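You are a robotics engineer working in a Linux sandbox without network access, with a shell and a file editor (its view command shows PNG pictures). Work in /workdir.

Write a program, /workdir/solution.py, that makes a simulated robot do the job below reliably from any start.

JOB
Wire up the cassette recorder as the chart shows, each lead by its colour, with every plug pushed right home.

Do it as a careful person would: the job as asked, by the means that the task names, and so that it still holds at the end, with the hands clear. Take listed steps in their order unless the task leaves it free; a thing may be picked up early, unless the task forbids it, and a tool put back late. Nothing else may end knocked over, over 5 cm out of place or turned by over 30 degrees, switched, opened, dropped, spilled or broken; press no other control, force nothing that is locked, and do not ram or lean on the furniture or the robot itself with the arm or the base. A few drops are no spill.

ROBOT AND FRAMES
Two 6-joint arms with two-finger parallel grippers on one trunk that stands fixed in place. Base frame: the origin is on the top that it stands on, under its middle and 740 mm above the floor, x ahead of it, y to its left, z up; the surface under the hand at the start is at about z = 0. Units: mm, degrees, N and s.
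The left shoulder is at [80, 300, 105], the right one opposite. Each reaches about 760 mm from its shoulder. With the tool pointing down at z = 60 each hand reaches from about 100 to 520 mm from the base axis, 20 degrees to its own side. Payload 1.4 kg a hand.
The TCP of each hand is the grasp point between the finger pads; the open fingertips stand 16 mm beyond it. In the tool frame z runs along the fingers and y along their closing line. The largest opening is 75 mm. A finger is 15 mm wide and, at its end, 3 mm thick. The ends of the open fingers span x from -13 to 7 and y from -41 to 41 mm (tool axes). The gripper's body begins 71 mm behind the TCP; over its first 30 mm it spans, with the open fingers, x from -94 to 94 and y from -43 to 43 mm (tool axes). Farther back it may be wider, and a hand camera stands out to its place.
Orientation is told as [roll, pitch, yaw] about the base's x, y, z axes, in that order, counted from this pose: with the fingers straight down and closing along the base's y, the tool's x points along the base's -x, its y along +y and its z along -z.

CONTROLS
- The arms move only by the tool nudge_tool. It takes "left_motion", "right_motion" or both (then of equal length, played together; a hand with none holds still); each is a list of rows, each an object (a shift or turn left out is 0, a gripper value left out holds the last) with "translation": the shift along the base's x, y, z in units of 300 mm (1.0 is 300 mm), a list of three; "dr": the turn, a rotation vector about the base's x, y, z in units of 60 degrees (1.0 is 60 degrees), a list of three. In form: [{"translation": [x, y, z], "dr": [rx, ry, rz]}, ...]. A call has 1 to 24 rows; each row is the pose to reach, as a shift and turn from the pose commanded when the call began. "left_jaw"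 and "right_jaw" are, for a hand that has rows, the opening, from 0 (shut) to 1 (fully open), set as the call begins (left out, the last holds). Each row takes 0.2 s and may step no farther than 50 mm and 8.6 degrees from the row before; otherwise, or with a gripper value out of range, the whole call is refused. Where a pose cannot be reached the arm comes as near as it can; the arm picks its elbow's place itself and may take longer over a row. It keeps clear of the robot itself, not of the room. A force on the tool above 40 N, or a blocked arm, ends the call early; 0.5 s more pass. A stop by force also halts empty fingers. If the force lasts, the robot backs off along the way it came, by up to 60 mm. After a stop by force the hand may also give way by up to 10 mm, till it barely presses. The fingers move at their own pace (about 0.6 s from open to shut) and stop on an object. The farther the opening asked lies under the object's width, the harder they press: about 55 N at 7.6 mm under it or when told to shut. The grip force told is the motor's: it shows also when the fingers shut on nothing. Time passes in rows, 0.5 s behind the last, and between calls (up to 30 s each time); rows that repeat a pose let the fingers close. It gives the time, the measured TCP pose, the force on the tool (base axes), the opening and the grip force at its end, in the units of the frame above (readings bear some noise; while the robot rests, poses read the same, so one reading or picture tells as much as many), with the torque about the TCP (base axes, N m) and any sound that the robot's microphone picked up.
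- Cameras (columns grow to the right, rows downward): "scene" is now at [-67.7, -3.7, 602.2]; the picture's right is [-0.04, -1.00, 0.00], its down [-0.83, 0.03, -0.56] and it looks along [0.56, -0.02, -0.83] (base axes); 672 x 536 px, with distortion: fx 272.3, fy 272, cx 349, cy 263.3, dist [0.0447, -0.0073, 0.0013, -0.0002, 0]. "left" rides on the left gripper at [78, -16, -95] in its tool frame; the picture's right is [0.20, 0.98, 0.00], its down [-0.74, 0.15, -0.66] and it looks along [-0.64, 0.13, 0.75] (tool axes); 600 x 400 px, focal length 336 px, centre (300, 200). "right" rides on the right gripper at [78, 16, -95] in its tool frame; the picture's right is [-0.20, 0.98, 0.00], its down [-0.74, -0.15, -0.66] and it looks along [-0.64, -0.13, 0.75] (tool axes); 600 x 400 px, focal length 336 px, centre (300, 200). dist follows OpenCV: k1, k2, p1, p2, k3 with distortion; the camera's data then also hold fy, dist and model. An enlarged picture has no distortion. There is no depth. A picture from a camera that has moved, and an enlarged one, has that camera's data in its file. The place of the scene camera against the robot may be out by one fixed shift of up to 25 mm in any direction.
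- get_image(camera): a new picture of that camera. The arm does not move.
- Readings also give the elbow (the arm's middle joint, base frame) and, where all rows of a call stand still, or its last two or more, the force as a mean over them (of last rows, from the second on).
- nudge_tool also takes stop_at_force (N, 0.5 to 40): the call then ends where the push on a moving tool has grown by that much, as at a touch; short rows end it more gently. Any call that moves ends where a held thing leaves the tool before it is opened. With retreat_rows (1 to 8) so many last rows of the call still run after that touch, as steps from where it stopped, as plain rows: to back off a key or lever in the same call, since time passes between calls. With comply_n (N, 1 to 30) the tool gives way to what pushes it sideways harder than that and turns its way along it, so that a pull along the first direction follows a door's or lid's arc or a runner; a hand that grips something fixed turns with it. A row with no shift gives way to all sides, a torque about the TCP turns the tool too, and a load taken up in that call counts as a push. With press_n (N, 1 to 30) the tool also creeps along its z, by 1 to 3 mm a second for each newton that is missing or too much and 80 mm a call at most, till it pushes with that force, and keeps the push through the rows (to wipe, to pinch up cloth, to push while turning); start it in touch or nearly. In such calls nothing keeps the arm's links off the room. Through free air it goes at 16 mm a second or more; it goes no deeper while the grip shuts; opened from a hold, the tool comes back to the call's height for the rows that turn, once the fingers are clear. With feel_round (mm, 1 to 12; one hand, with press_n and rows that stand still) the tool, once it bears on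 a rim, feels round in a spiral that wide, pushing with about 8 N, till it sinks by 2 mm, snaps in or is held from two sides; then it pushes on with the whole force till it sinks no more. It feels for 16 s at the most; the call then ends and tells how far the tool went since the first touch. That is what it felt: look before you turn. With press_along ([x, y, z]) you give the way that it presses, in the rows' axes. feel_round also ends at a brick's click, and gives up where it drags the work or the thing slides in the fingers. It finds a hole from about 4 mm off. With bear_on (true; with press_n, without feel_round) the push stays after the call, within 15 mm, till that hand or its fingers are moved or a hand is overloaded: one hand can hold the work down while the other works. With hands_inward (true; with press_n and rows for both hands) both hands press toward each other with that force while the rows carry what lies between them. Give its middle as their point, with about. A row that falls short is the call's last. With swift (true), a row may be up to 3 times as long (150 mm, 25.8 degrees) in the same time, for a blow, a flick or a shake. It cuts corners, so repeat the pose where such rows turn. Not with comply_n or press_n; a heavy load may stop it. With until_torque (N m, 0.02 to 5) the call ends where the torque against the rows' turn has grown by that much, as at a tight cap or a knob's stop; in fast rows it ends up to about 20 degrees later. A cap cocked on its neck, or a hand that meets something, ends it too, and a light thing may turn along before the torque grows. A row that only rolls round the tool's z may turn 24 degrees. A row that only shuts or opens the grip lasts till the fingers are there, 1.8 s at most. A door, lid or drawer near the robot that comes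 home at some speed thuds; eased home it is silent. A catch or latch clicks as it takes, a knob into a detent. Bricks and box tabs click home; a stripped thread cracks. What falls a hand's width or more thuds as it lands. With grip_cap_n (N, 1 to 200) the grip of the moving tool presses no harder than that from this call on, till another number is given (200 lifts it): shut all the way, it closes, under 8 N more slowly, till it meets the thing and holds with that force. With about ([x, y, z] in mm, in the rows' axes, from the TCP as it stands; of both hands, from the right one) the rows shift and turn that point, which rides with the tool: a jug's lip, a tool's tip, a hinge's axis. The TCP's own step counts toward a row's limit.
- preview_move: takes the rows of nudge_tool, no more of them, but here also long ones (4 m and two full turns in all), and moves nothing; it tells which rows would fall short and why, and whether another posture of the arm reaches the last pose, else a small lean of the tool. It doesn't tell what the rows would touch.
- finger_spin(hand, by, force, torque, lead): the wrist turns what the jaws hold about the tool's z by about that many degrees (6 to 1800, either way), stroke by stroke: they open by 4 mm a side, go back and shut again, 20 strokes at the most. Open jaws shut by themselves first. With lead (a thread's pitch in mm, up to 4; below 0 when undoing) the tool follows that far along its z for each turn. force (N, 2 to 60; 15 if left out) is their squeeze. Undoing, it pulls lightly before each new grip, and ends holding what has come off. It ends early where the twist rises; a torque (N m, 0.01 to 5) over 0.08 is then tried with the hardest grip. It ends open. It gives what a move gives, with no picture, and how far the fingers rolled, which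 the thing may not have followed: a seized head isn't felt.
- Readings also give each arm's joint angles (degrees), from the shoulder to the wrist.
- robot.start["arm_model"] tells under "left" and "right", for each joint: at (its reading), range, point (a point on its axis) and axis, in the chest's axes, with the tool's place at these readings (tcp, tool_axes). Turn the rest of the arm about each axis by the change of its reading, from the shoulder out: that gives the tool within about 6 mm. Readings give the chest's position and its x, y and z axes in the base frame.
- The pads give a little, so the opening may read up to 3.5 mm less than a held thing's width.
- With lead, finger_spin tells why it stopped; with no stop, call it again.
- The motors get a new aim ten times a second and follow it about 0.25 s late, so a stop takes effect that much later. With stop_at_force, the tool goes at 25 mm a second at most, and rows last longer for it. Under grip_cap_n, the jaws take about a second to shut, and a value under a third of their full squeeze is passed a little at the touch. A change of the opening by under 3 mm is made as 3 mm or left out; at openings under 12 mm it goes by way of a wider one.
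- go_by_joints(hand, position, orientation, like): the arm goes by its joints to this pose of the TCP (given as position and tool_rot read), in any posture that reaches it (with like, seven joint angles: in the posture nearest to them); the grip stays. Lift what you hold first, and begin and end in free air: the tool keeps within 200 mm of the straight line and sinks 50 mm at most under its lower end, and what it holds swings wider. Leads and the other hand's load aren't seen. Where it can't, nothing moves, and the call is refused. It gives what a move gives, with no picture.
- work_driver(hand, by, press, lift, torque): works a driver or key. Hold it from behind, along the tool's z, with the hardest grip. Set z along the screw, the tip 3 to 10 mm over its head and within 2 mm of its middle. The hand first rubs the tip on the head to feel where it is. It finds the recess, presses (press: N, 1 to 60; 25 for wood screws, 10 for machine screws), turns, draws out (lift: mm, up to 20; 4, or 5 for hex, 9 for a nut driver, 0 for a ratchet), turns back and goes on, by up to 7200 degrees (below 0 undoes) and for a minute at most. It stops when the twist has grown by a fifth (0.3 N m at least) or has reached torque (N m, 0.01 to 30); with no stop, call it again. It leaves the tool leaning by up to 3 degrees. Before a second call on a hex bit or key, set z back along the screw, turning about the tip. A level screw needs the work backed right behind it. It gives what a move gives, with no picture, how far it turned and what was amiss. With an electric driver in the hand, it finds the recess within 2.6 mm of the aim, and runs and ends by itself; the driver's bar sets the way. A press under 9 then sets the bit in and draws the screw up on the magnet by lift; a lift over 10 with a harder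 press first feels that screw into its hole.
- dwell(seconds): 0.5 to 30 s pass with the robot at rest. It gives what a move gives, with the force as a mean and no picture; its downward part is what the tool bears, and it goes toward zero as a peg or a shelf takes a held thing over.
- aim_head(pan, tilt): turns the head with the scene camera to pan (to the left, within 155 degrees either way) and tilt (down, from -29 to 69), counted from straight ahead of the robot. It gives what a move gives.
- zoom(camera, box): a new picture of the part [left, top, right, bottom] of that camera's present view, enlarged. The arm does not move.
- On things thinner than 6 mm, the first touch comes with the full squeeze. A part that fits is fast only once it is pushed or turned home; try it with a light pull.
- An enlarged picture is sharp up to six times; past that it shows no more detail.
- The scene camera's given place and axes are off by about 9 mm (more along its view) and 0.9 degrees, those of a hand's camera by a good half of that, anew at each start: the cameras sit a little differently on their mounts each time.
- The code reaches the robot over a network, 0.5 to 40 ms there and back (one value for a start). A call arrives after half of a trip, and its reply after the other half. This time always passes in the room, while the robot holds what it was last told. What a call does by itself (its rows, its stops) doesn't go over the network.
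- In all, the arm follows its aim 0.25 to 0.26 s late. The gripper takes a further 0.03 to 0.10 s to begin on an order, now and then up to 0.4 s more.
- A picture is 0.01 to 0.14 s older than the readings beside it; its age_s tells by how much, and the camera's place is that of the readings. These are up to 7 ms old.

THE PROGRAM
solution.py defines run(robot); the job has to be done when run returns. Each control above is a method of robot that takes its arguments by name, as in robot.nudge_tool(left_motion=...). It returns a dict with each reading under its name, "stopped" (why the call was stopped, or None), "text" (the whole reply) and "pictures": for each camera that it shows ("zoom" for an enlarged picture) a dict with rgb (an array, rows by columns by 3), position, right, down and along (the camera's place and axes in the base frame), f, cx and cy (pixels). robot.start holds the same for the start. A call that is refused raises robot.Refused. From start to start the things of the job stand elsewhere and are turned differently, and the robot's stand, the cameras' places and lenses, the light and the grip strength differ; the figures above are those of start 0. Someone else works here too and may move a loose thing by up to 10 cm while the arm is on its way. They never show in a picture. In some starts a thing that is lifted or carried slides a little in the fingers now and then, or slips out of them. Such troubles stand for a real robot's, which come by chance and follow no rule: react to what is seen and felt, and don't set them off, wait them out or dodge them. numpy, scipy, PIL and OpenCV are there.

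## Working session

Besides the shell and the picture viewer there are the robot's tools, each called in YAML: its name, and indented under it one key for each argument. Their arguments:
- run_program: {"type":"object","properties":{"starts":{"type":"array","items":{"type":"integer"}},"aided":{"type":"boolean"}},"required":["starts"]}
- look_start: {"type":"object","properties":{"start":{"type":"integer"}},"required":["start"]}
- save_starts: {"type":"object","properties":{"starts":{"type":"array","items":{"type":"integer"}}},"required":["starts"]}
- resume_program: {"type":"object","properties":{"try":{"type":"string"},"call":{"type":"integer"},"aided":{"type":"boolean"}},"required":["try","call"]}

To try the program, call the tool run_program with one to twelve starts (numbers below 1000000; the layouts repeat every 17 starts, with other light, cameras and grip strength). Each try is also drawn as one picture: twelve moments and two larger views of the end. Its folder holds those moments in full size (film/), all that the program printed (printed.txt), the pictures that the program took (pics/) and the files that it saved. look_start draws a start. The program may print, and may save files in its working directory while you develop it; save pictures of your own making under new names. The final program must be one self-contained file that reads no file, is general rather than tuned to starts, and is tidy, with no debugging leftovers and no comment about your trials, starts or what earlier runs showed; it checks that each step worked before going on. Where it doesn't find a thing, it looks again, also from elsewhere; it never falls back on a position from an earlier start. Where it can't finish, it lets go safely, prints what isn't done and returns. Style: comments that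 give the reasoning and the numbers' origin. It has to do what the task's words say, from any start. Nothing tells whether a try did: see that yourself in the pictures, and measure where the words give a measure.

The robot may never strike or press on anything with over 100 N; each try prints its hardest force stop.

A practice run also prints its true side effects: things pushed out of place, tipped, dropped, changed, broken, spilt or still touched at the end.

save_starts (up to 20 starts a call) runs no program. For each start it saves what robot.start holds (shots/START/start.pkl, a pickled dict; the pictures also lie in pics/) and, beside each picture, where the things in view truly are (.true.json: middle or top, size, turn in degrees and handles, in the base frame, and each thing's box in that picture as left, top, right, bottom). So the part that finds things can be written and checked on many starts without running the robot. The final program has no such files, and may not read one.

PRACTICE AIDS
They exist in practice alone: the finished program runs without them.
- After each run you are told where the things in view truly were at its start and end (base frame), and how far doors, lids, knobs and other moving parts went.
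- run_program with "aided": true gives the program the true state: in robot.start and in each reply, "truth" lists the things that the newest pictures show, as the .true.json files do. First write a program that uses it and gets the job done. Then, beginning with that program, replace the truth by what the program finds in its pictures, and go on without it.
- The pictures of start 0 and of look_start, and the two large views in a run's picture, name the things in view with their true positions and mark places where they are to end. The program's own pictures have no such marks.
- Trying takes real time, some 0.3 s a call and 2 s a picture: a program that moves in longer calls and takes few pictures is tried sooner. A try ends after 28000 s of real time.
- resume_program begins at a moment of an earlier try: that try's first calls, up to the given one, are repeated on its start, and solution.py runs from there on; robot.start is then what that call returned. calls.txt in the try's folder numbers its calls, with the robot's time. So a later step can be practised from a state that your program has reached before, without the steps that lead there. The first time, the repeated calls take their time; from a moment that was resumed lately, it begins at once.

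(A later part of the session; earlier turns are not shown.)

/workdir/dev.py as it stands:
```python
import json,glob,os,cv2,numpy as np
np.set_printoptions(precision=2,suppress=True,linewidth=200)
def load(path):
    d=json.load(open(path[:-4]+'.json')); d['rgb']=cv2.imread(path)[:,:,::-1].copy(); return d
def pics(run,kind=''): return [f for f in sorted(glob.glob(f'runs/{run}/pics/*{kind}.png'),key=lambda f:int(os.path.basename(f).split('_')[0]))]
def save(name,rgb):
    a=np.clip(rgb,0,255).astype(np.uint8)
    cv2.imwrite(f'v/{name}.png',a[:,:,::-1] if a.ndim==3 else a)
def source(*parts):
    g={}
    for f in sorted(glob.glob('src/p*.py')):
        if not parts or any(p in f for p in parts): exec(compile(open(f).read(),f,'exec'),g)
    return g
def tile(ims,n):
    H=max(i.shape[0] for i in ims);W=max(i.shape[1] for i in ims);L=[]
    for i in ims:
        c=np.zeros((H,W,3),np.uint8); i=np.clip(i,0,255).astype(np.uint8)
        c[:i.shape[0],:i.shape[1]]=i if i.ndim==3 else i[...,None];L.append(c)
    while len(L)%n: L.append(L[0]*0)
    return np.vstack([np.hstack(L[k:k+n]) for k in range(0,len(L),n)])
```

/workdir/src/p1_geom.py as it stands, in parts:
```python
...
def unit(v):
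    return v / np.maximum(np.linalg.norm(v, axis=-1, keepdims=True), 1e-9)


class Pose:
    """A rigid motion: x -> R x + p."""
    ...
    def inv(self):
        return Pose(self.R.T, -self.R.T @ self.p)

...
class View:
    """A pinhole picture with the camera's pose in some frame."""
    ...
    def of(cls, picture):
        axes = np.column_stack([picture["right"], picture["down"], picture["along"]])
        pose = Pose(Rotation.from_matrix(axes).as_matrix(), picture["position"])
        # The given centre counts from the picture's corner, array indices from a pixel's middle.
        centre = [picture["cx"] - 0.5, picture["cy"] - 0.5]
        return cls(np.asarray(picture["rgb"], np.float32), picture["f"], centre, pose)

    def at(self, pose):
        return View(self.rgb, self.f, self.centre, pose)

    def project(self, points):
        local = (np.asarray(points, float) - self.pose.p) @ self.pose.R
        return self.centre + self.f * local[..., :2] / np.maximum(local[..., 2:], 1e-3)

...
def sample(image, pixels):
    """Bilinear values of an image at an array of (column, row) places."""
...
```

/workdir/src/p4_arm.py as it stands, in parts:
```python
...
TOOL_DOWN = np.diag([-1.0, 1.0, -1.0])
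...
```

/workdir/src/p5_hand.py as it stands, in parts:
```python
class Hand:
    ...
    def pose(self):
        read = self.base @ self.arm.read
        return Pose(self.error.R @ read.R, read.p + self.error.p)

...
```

View /workdir/v/a.png

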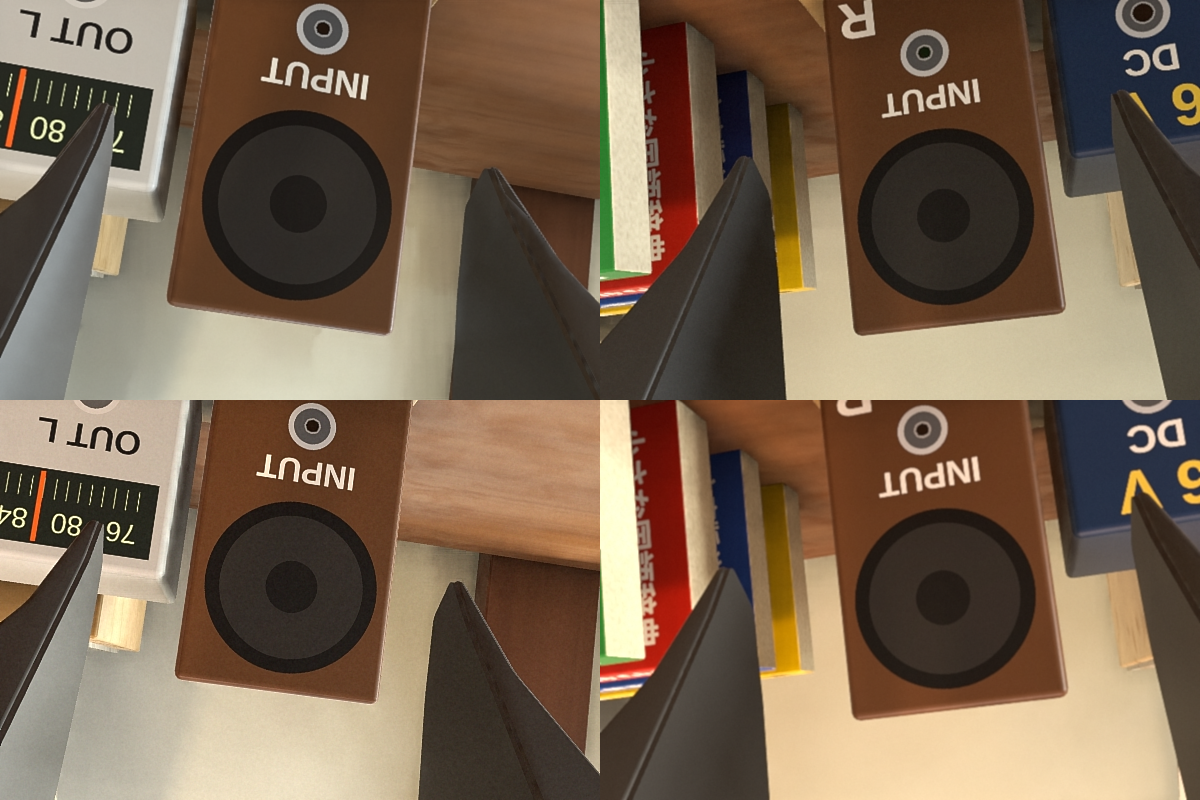

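```bash
cd /workdir; cat > t.py <<'E'
from dev import *
import pickle
g=source('p1','p2','p4'); globals().update(g)
D=[]
for i in range(17):
    s=pickle.load(open(f'shots/{i}/start.pkl','rb'))
    for h in ('left','right'):
        tool=Pose(Rotation.from_euler('xyz',s[h+'_tool_rot'],degrees=True).as_matrix()@TOOL_DOWN,s[h+'_position'])
        v=View.of(s['pictures'][h]); D.append((i,h,v.at(tool.inv()@v.pose)))
print([ (round(d[2].f),d[2].pose.p.round(1).tolist()) for d in D[:6]])
def outline(m,w):
    t=m[:5]; xf=m[5:8]
    P=[[6,t[4],-20],[6,t[3],-10],[6,t[2],0],[6,t[1],9],[6,t[0],16],[6,0,16],[xf[0],0,16],[xf[1],0,6],[xf[2],0,-6]]
    P=np.array(P,float); P[:,1]+=w/2
    return P
def samples(m,w):
    P=outline(m,w); n=[3,3,3,4,3,3,3,3]
    A=np.concatenate([P[k]+(P[k+1]-P[k])*((np.arange(n[k])+.5)/n[k])[:,None] for k in range(8)])
    T=np.concatenate([np.tile(unit(P[k+1]-P[k]),(n[k],1)) for k in range(8)])
    return np.r_[A,A*[1,-1,1]],np.r_[T,T*[1,-1,1]]
def score(v,img,A,T,shifts,d):
    t=unit(v.project(A+T)-v.project(A)); nn=t[:,::-1]*[1,-1]*d
    px=v.project(A-shifts[:,None])
    return np.tanh(np.linalg.norm(sample(img,px+nn)-sample(img,px-nn),axis=-1)/0.5).mean(-1)
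m=np.array([2.5,4,6,9,14,-4.5,-11,-19.])
imgs=[np.log(cv2.GaussianBlur(d[2].rgb,(0,0),.7)+20) for d in D]
S=[]
for (i,h,v),img in zip(D,imgs):
    G=np.stack(np.meshgrid(np.arange(-12,12.1,.8),np.arange(-12,12.1,.8),np.arange(-16,16.1,2)),-1).reshape(-1,3)@v.pose.R.T
    A,T=samples(m,75); sc=score(v,img,A,T,G,2); S.append(G[sc.argmax()])
for it in range(4):
    A,T=samples(m,75); Q=[]
    for k,((i,h,v),img) in enumerate(zip(D,imgs)):
        r=minimize(lambda x:-score(v,img,A,T,x[None],1)[0],S[k],method='Nelder-Mead',options=dict(initial_simplex=S[k]+np.r_[np.zeros((1,3)),np.eye(3)*.7],xatol=.02,fatol=1e-4)); S[k]=r.x; Q.append(-r.fun)
    def tot(m):
        A,T=samples(m,75); return -np.mean([score(d[2],img,A,T,s[None],1)[0] for d,img,s in zip(D,imgs,S)])
    for j in range(8):
        c=[tot(m+np.eye(8)[j]*e) for e in np.arange(-2,2.1,.2)]; m[j]+=np.arange(-2,2.1,.2)[np.argmin(c)]
    print(m,tot(m))
S=np.array(S); print(S.mean(0),S.std(0),S[:2],S[20:22],np.array(Q))
ims=[]
for k in list(range(0,34,3)):
    v=D[k][2]; im=cv2.resize(v.rgb[110:250,170:430].astype(np.uint8),None,fx=2,fy=2,interpolation=cv2.INTER_CUBIC)
    for p in v.project(A-S[k]): cv2.circle(im,tuple(((p-[170,110])*2+.5).round().astype(int)),1,(0,255,0),-1)
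    ims.append(im)
save('a',tile(ims,3))
E
python3 t.py
```

```text
[(336, [78.4, -16.6, -94.0]), (336, [78.5, 15.8, -94.7]), (336, [78.5, -16.8, -94.5]), (336, [78.7, 16.0, -94.6]), (336, [76.2, -16.2, -91.9]), (336, [78.5, 15.5, -94.6])]
[  3.1   4.2   5.8   7.6  12.   -4.5 -13.  -21. ] -0.61649466
[  3.1   4.2   5.8   7.6  11.8  -4.5 -13.6 -22.8] -0.65777975
[  3.1   4.2   5.8   7.6  11.8  -4.5 -13.6 -22.8] -0.66452473
[  3.1   4.2   5.8   7.6  11.8  -4.5 -13.6 -22.8] -0.66557723
[ 1.1  -0.69 -1.19] [5.15 3.13 5.36] [[ 0.01 -4.01 -1.3 ]
 [ 2.7  -0.96 -6.89]] [[ 8.64 -0.98 -6.49]
 [-3.91 -2.1   6.24]] [0.73 0.47 0.71 0.54 0.64 0.63 0.79 0.64 0.68 0.65 0.76 0.45 0.81 0.49 0.85 0.5  0.73 0.65 0.75 0.74 0.79 0.47 0.78 0.52 0.72 0.62 0.76 0.63 0.77 0.59 0.8  0.63 0.82 0.51]
```

View /workdir/v/a.png

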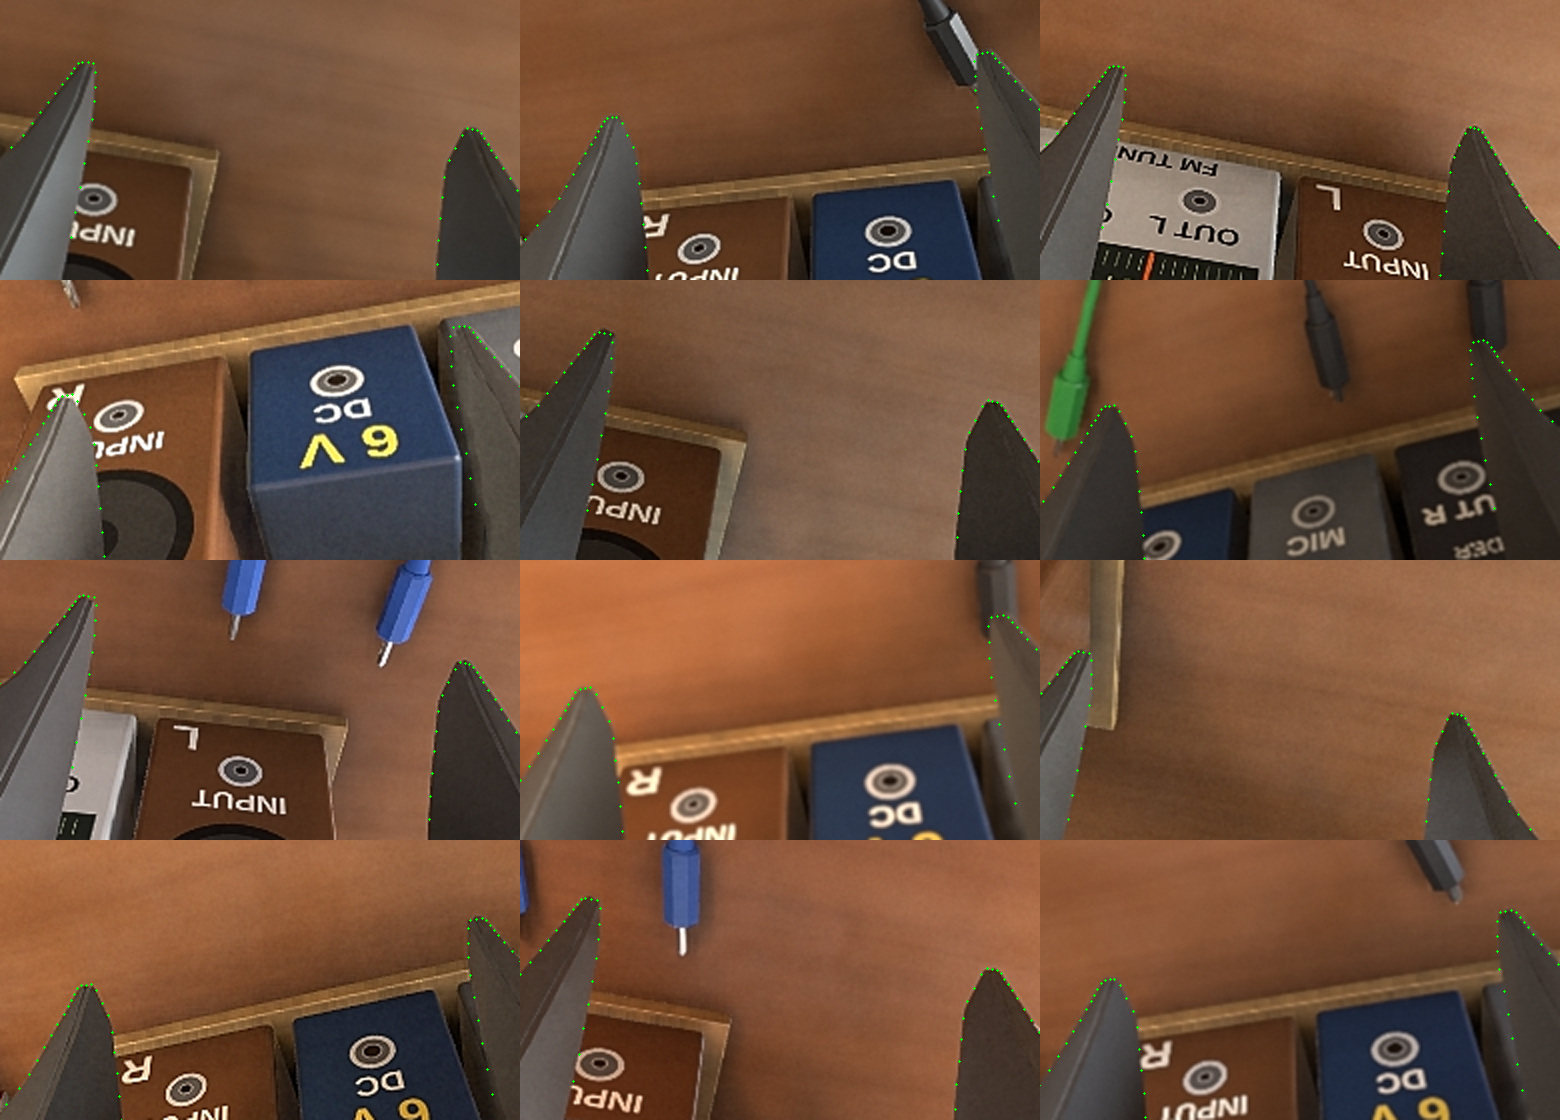

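```bash
cd /workdir && ls -la . src runs | head -80 && cat src/p1_geom.py
```

```text
.:
total 96
drwxr-xr-x  8 agent agent  4096 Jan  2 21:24 .
drwxr-xr-x 22 root  root   4096 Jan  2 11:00 ..
-rw-r--r--  1 agent agent  1027 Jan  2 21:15 dev.py
-rw-r--r--  1 agent agent  1244 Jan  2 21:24 e.py
-rw-r--r--  1 agent agent  1500 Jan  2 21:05 kin.py
-rw-r--r--  1 agent agent   880 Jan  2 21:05 m0.py
-rw-r--r--  1 agent agent  1037 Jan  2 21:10 m1.py
drwxr-xr-x  2 agent agent  4096 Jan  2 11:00 pics
drwxr-xr-x 20 agent agent  4096 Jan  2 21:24 runs
drwxr-xr-x 19 agent agent  4096 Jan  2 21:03 shots
-rw-r--r--  1 agent agent 23517 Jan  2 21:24 solution.py
drwxr-xr-x  2 agent agent  4096 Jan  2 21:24 src
drwxr-xr-x  3 agent agent  4096 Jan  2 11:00 start0
-rw-r--r--  1 agent agent  2452 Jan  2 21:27 t.py
-rw-r--r--  1 agent agent   456 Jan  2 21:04 tile.py
drwxr-xr-x  2 agent agent  4096 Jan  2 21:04 v
-rwxr-xr-x  1 agent agent   191 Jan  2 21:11 vw.sh
-rw-r--r--  1 agent agent  1980 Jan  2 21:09 xlib.py
-rw-r--r--  1 agent agent   939 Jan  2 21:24 xs.py

runs:
total 80
drwxr-xr-x 20 agent agent 4096 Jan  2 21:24 .
drwxr-xr-x  8 agent agent 4096 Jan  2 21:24 ..
drwxr-xr-x  3 agent agent 4096 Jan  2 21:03 002_start1
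drwxr-xr-x  4 agent agent 4096 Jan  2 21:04 003_start0
drwxr-xr-x  4 agent agent 4096 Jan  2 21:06 004_start0
drwxr-xr-x  4 agent agent 4096 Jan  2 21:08 005_start0
drwxr-xr-x  4 agent agent 4096 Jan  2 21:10 006_start0
drwxr-xr-x  4 agent agent 4096 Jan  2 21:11 007_start0
drwxr-xr-x  4 agent agent 4096 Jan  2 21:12 008_start0
drwxr-xr-x  4 agent agent 4096 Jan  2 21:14 009_start11
drwxr-xr-x  4 agent agent 4096 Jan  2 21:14 009_start15
drwxr-xr-x  4 agent agent 4096 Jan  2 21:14 009_start2
drwxr-xr-x  4 agent agent 4096 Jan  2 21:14 009_start3
drwxr-xr-x  4 agent agent 4096 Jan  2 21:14 009_start7
drwxr-xr-x  4 agent agent 4096 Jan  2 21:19 010_start0
drwxr-xr-x  4 agent agent 4096 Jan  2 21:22 011_start0
drwxr-xr-x  4 agent agent 4096 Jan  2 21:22 011_start4
drwxr-xr-x  4 agent agent 4096 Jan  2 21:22 011_start9
drwxr-xr-x  4 agent agent 4096 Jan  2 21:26 012_start0
drwxr-xr-x  4 agent agent 4096 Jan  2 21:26 012_start10

src:
total 40
drwxr-xr-x 2 agent agent 4096 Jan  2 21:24 .
drwxr-xr-x 8 agent agent 4096 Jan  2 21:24 ..
-rw-r--r-- 1 agent agent 4852 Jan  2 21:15 p1_geom.py
-rw-r--r-- 1 agent agent 9114 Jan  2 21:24 p2_rack.py
-rw-r--r-- 1 agent agent 4274 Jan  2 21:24 p4_arm.py
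-rw-r--r-- 1 agent agent 3094 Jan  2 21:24 p5_hand.py
import itertools

import cv2
import numpy as np
from scipy import ndimage
from scipy.optimize import least_squares, minimize
from scipy.spatial.transform import Rotation

# ---------------------------------------------------------------- geometry

X, Y, Z = np.eye(3)


def turn(rotvec_deg):
    return Rotation.from_rotvec(rotvec_deg, degrees=True).as_matrix()


def rotvec(matrix):
    return Rotation.from_matrix(matrix).as_rotvec(degrees=True)


def heading(yaw):
    return np.array([np.cos(np.radians(yaw)), np.sin(np.radians(yaw)), 0.0])


def wrap(angle):
    return (angle + 180.0) % 360.0 - 180.0


def unit(v):
    return v / np.maximum(np.linalg.norm(v, axis=-1, keepdims=True), 1e-9)


class Pose:
    """A rigid motion: x -> R x + p."""

    def __init__(self, R, p):
        self.R, self.p = np.asarray(R, float), np.asarray(p, float)

    def __call__(self, points):
        return np.asarray(points, float) @ self.R.T + self.p

    def __matmul__(self, other):
        return Pose(self.R @ other.R, self(other.p))

    def inv(self):
        return Pose(self.R.T, -self.R.T @ self.p)

    def nudged(self, six):
        """Shifted by six[:3] (mm) and turned about its own place by six[3:] (degrees)."""
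        return Pose(turn(six[3:6]) @ self.R, self.p + six[:3])


class View:
    """A pinhole picture with the camera's pose in some frame."""

    def __init__(self, rgb, f, centre, pose):
        self.rgb, self.f, self.centre, self.pose = rgb, f, np.asarray(centre, float), pose

    @classmethod
    def of(cls, picture):
        axes = np.column_stack([picture["right"], picture["down"], picture["along"]])
        pose = Pose(Rotation.from_matrix(axes).as_matrix(), picture["position"])
        # The given centre counts from the picture's corner, array indices from a pixel's middle.
        centre = [picture["cx"] - 0.5, picture["cy"] - 0.5]
        return cls(np.asarray(picture["rgb"], np.float32), picture["f"], centre, pose)

    def at(self, pose):
        return View(self.rgb, self.f, self.centre, pose)

    def project(self, points):
        local = (np.asarray(points, float) - self.pose.p) @ self.pose.R
        return self.centre + self.f * local[..., :2] / np.maximum(local[..., 2:], 1e-3)

    def hit(self, pixels, axis, level):
        """Where the pixels' rays meet the plane on which that coordinate has that value."""
        flat = (np.asarray(pixels, float) - self.centre) / self.f
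        rays = np.concatenate([flat, np.ones_like(flat[..., :1])], -1) @ self.pose.R.T
        return self.pose.p + rays * ((level - self.pose.p[axis]) / rays[..., axis:axis + 1])

    def margin(self, pixels):
        """How far the pixels lie inside the picture."""
        size = np.array(self.rgb.shape[1::-1]) - 1
        return np.minimum(pixels, size - pixels).min(-1)


def sample(image, pixels):
    """Bilinear values of an image at an array of (column, row) places."""
    flat = np.clip(pixels, -9, 9999).reshape(-1, 2).astype(np.float32)
    rows = -(-len(flat) // 1024)
    padded = np.resize(flat, (rows, 1024, 2))
    values = cv2.remap(image, padded, None, cv2.INTER_LINEAR, borderMode=cv2.BORDER_REPLICATE)
    values = values.reshape((rows * 1024,) + image.shape[2:])[:len(flat)]
    return values.reshape(pixels.shape[:-1] + image.shape[2:])


class Grid:
    """Even points on a plane, onto which pictures are laid to undo their perspective."""

    def __init__(self, origin, across, down, size, step):
        self.origin, self.step = np.asarray(origin, float), step
        self.axes = np.array([across, down], float)
        self.shape = (int(size[1] / step), int(size[0] / step))

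    def point(self, pixels):
        return self.origin + self.step * np.asarray(pixels, float) @ self.axes

    def pixel(self, points):
        return (np.asarray(points, float) - self.origin) @ self.axes.T / self.step

    def paint(self, views):
        """The colours on the grid, each from the view that has it farthest from its border."""
        points = self.point(np.dstack(np.indices(self.shape)[::-1]))
        image, best = np.zeros(self.shape + (3,), np.float32), np.zeros(self.shape)
        for view in views:
            pixels = view.project(points)
            margin = view.margin(pixels)
            better = margin > best
            if better.any():
                image[better] = sample(view.rgb, pixels[better])
                best[better] = margin[better]
        return image, best > 1


def grey(rgb):
    return rgb.mean(-1).astype(np.float32)


def peak(score, row, col):
    """A maximum's place to a fraction of a pixel, as (column, row)."""
    def offset(a, b, c):
        return float(np.clip((a - c) / min(2 * (a - 2 * b + c), -1e-9), -1, 1))
    return np.array([col + offset(*score[row, col - 1:col + 2]),
                     row + offset(*score[row - 1:row + 2, col])])
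```

```bash
cd /workdir && cat src/p2_rack.py
```

```text
# ---------------------------------------------------------------- the rack of devices
# Rack frame: x into the devices' common front plane, y along it to the left from the recorder's
# middle, z up from the table.  All sizes are in mm, measured in straightened pictures.

SOCKET_NAMES = ["left speaker", "tuner OUT L", "tuner OUT R", "recorder OUT L", "recorder IN L",
                "recorder IN R", "recorder MIC", "recorder DC", "recorder OUT R", "microphone",
                "battery DC", "right speaker"]
SOCKET_Y = np.array([299.0, 222, 174, 110, 66, 22, -22, -66, -110, -168, -233, -306])
SOCKET_Z = 35.0
SOCKETS = np.column_stack([0 * SOCKET_Y, SOCKET_Y, 0 * SOCKET_Y + SOCKET_Z])
CONES = np.array([[0, 299.0, 93.6], [0, -304.8, 93.1]])  # the speakers' middles
FACES = [(263, 335, 130), (142, 253, 100), (-132, 132, 128), (-194, -142, 76), (-262, -204, 80),
         (-342, -270, 130)]  # each device's front: from y, to y, top z
BOARD_TOP = 8.0
RING_LOOK = [(2.0, 20), (6.5, 85), (8.4, 185)]  # brightness up to each radius
CONE_LOOK = [(9.0, 25), (26.0, 42), (30.0, 20), (33.0, 65)]
FACE_GRID = Grid([0, 360, 140], -Y, -Z, (730, 140), 0.5)


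def round_template(look, step):
    half = int(look[-1][0] / step)
    radius = np.hypot(*(np.indices((2 * half + 1,) * 2) - half)) * step
    image = np.full(radius.shape, float(look[-1][1]))
    for edge, value in look[-2::-1]:
        image += (value - image) * np.clip((edge - radius) / step + 0.5, 0, 1)
    return image.astype(np.float32), (radius <= look[-1][0]).astype(np.float32), half


def find_round(image, grid, look, least):
    """Points on the grid where a round mark of that look is seen, the clearest first."""
    template, mask, half = round_template(look, grid.step)
    score = cv2.matchTemplate(grey(image), template, cv2.TM_CCOEFF_NORMED, mask=mask)
    score = np.nan_to_num(score, nan=0, posinf=0, neginf=0)
    tops = (score == ndimage.maximum_filter(score, half)) & (score > least) & (score <= 1)
    tops[[0, -1]] = tops[:, [0, -1]] = False
    places = sorted(zip(*np.nonzero(tops)), key=lambda place: -score[place])
    return np.array([grid.point(peak(score, *place) + half) for place in places]).reshape(-1, 3)


def find_rack(views):
    """The scene camera's pose in the rack frame from its views in the base frame, or None."""
    camera = views[0]
    for depth in (410, 360, 460, 310, 510):  # rings match when laid within about 60 mm of their plane
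        grid = Grid([depth, 650, 170], -Y, -Z, (1300, 270), 0.8)
        rings = find_round(grid.paint(views)[0], grid, RING_LOOK, 0.55)[:40]
        spots = camera.hit(camera.project(rings), 2, SOCKET_Z)[:, :2] @ [1, 1j]
        best = (0, None)
        for i, j in itertools.permutations(range(len(spots)), 2):
            # Take two rings as the recorder's outer sockets and count how many others then fit.
            scale = (spots[i] - spots[j]) / (1j * (SOCKET_Y[3] - SOCKET_Y[8]))
            if abs(abs(scale) - 1) < 0.08 and abs(np.angle(scale)) < 0.6:
                middle = (spots[i] + spots[j]) / 2
                gaps = abs(middle + scale * 1j * SOCKET_Y[:, None] - spots).min(1)
                best = max(best, ((gaps < 4).sum(), (middle, scale)), key=lambda b: b[0])
        if best[0] >= 10:
            middle, scale = best[1]
            rack = Pose(turn(np.angle(scale, deg=True) * Z), [middle.real, middle.imag, 0])
            pose = rack.inv() @ camera.pose
            # A row that seems too long or too short means that the camera stands nearer or farther.
            return Pose(pose.R, SOCKET_Z * Z + (pose.p - SOCKET_Z * Z) / abs(scale))
    return None


def refine_scene_pose(views, pose):
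    """Fit the scene camera's pose to the sockets and the speaker cones; None if too few are seen."""
    for _ in range(2):
        camera = views[0].at(pose)
        face = FACE_GRID.paint([view.at(pose) for view in views])[0]
        marks, pixels = [], []
        for known, look in ((SOCKETS, RING_LOOK), (CONES, CONE_LOOK)):
            found = find_round(face, FACE_GRID, look, 0.55)
            for point in known:
                near = found[np.linalg.norm(found - point, axis=1) < 6]
                if len(near):
                    marks.append(point)
                    pixels.append(camera.project(near[0]))
        if len(marks) < 10:
            return None

        def errors(six):
            seen = camera.at(pose.nudged(six)).hit(pixels, 0, 0)
            # Marks are found to 0.15 mm; the camera's axes are known to about a degree.
            return np.r_[(seen - marks)[:, 1:].ravel() / 0.15, six[3:]]
        pose = pose.nudged(least_squares(errors, np.zeros(6), loss="soft_l1").x)
    return pose


def pattern(image, step):
    """The fine pattern of a picture, free of its lighting."""
    level = np.log(cv2.GaussianBlur(grey(image), (0, 0), 0.7) + 25)
    return level - cv2.GaussianBlur(level, (0, 0), 4 / step)


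class Faces:
    """The devices' fronts as the scene camera saw them: a target by which a hand camera finds its
    true pose, which the arm's readings tell only to some millimetres and degrees."""

    def __init__(self, views):
        self.levels = []
        face, seen = FACE_GRID.paint(views)
        for step, half in ((1.0, 11), (0.5, 12)):  # patches of 23 mm to search, of 12 mm to measure
            grid = Grid(FACE_GRID.origin, -Y, -Z, (730, 140), step)
            where = FACE_GRID.pixel(grid.point(np.dstack(np.indices(grid.shape)[::-1])))
            image = pattern(sample(cv2.GaussianBlur(face, (0, 0), step), where), step)
            flat = np.zeros(grid.shape, np.uint8)
            for low, high, top in FACES:
                corners = grid.pixel([[0, high, top], [0, low, BOARD_TOP]]).astype(int)
                flat[corners[0, 1]:corners[1, 1], corners[0, 0]:corners[1, 0]] = 1
            flat &= sample(seen.astype(np.uint8), where)
            inside = cv2.erode(flat, np.ones((2 * half + 1,) * 2, np.uint8))
            spots = cv2.goodFeaturesToTrack(image, 400, 0.03, half * 0.8, mask=inside, blockSize=half)
            self.levels.append((grid, image, half, spots.reshape(-1, 2).astype(int)))

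    def _match(self, view, level, reach):
        """Points of the fronts and the pixels at which the view shows them."""
        grid, image, half, spots = self.levels[level]
        pad = int(reach / grid.step) + half
        wide = Grid(grid.point([-pad, -pad]), -Y, -Z,
                    (np.array(grid.shape[::-1]) + 2 * pad) * grid.step, grid.step)
        blur = 0.5 * grid.step * view.f / abs(view.pose.p[0])
        smooth = View(cv2.GaussianBlur(view.rgb, (0, 0), blur), view.f, view.centre, view.pose)
        laid, seen = wide.paint([smooth])
        laid = pattern(laid, grid.step) * seen
        points, found = [], []
        for col, row in spots:
            if seen[row + pad, col + pad]:
                patch = image[row - half:row + half + 1, col - half:col + half + 1]
                score = cv2.matchTemplate(laid[row:row + 2 * pad + 1, col:col + 2 * pad + 1], patch,
                                          cv2.TM_CCOEFF_NORMED)
                r, c = np.unravel_index(score[1:-1, 1:-1].argmax(), np.array(score.shape) - 2)
                if score[r + 1, c + 1] > (0.6, 0.8)[level]:
                    points.append(grid.point([col, row]))
                    found.append(wide.point(peak(score, r + 1, c + 1) + [col + half, row + half]))
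        return np.reshape(points, (-1, 3)), np.reshape(found, (-1, 3))

    def locate(self, view):
        """The camera's true pose from a view with a rough one; None if too little is seen."""
        guess = pose = view.pose
        for level, reach, noise in ((0, 45, 1.0), (0, 8, 0.5), (1, 3, 0.2), (1, 1.5, 0.15)):
            points, found = self._match(view.at(pose), level, reach)
            if len(points) >= 6 and reach > 10:
                # Rings and letters repeat, so far searches go astray: keep the shifts that agree.
                shift, gap = found - points, np.linalg.norm(points[:, None] - points, axis=2)
                agree = np.linalg.norm(shift[:, None] - shift, axis=2) < 2 + 0.12 * gap
                keep = (agree & (gap < 120))[(agree & (gap < 120)).sum(1).argmax()]
                points, found = points[keep], found[keep]
            if len(points) < 6:
                return None
            pixels = view.at(pose).project(found)

            def errors(six):
                moved = pose.nudged(six)
                off = (view.at(moved).hit(pixels, 0, 0) - points)[:, 1:].ravel() / noise
                off = off / (1 + (off / 2.5) ** 2) ** 0.25  # stray matches count for less
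                return np.r_[off, (moved.p - guess.p) / 20, rotvec(moved.R @ guess.R.T) / 3]
            pose = pose.nudged(least_squares(errors, np.zeros(6)).x)
        miss = np.linalg.norm(view.at(pose).hit(pixels, 0, 0) - points, axis=1)
        self.last = (len(points), (miss < 0.6).sum(), np.median(miss), points, view.at(pose).hit(pixels, 0, 0) - points)
        good = points[miss < 0.6]
        return pose if len(good) >= 14 and np.ptp(good[:, 1]) > 50 else None
```

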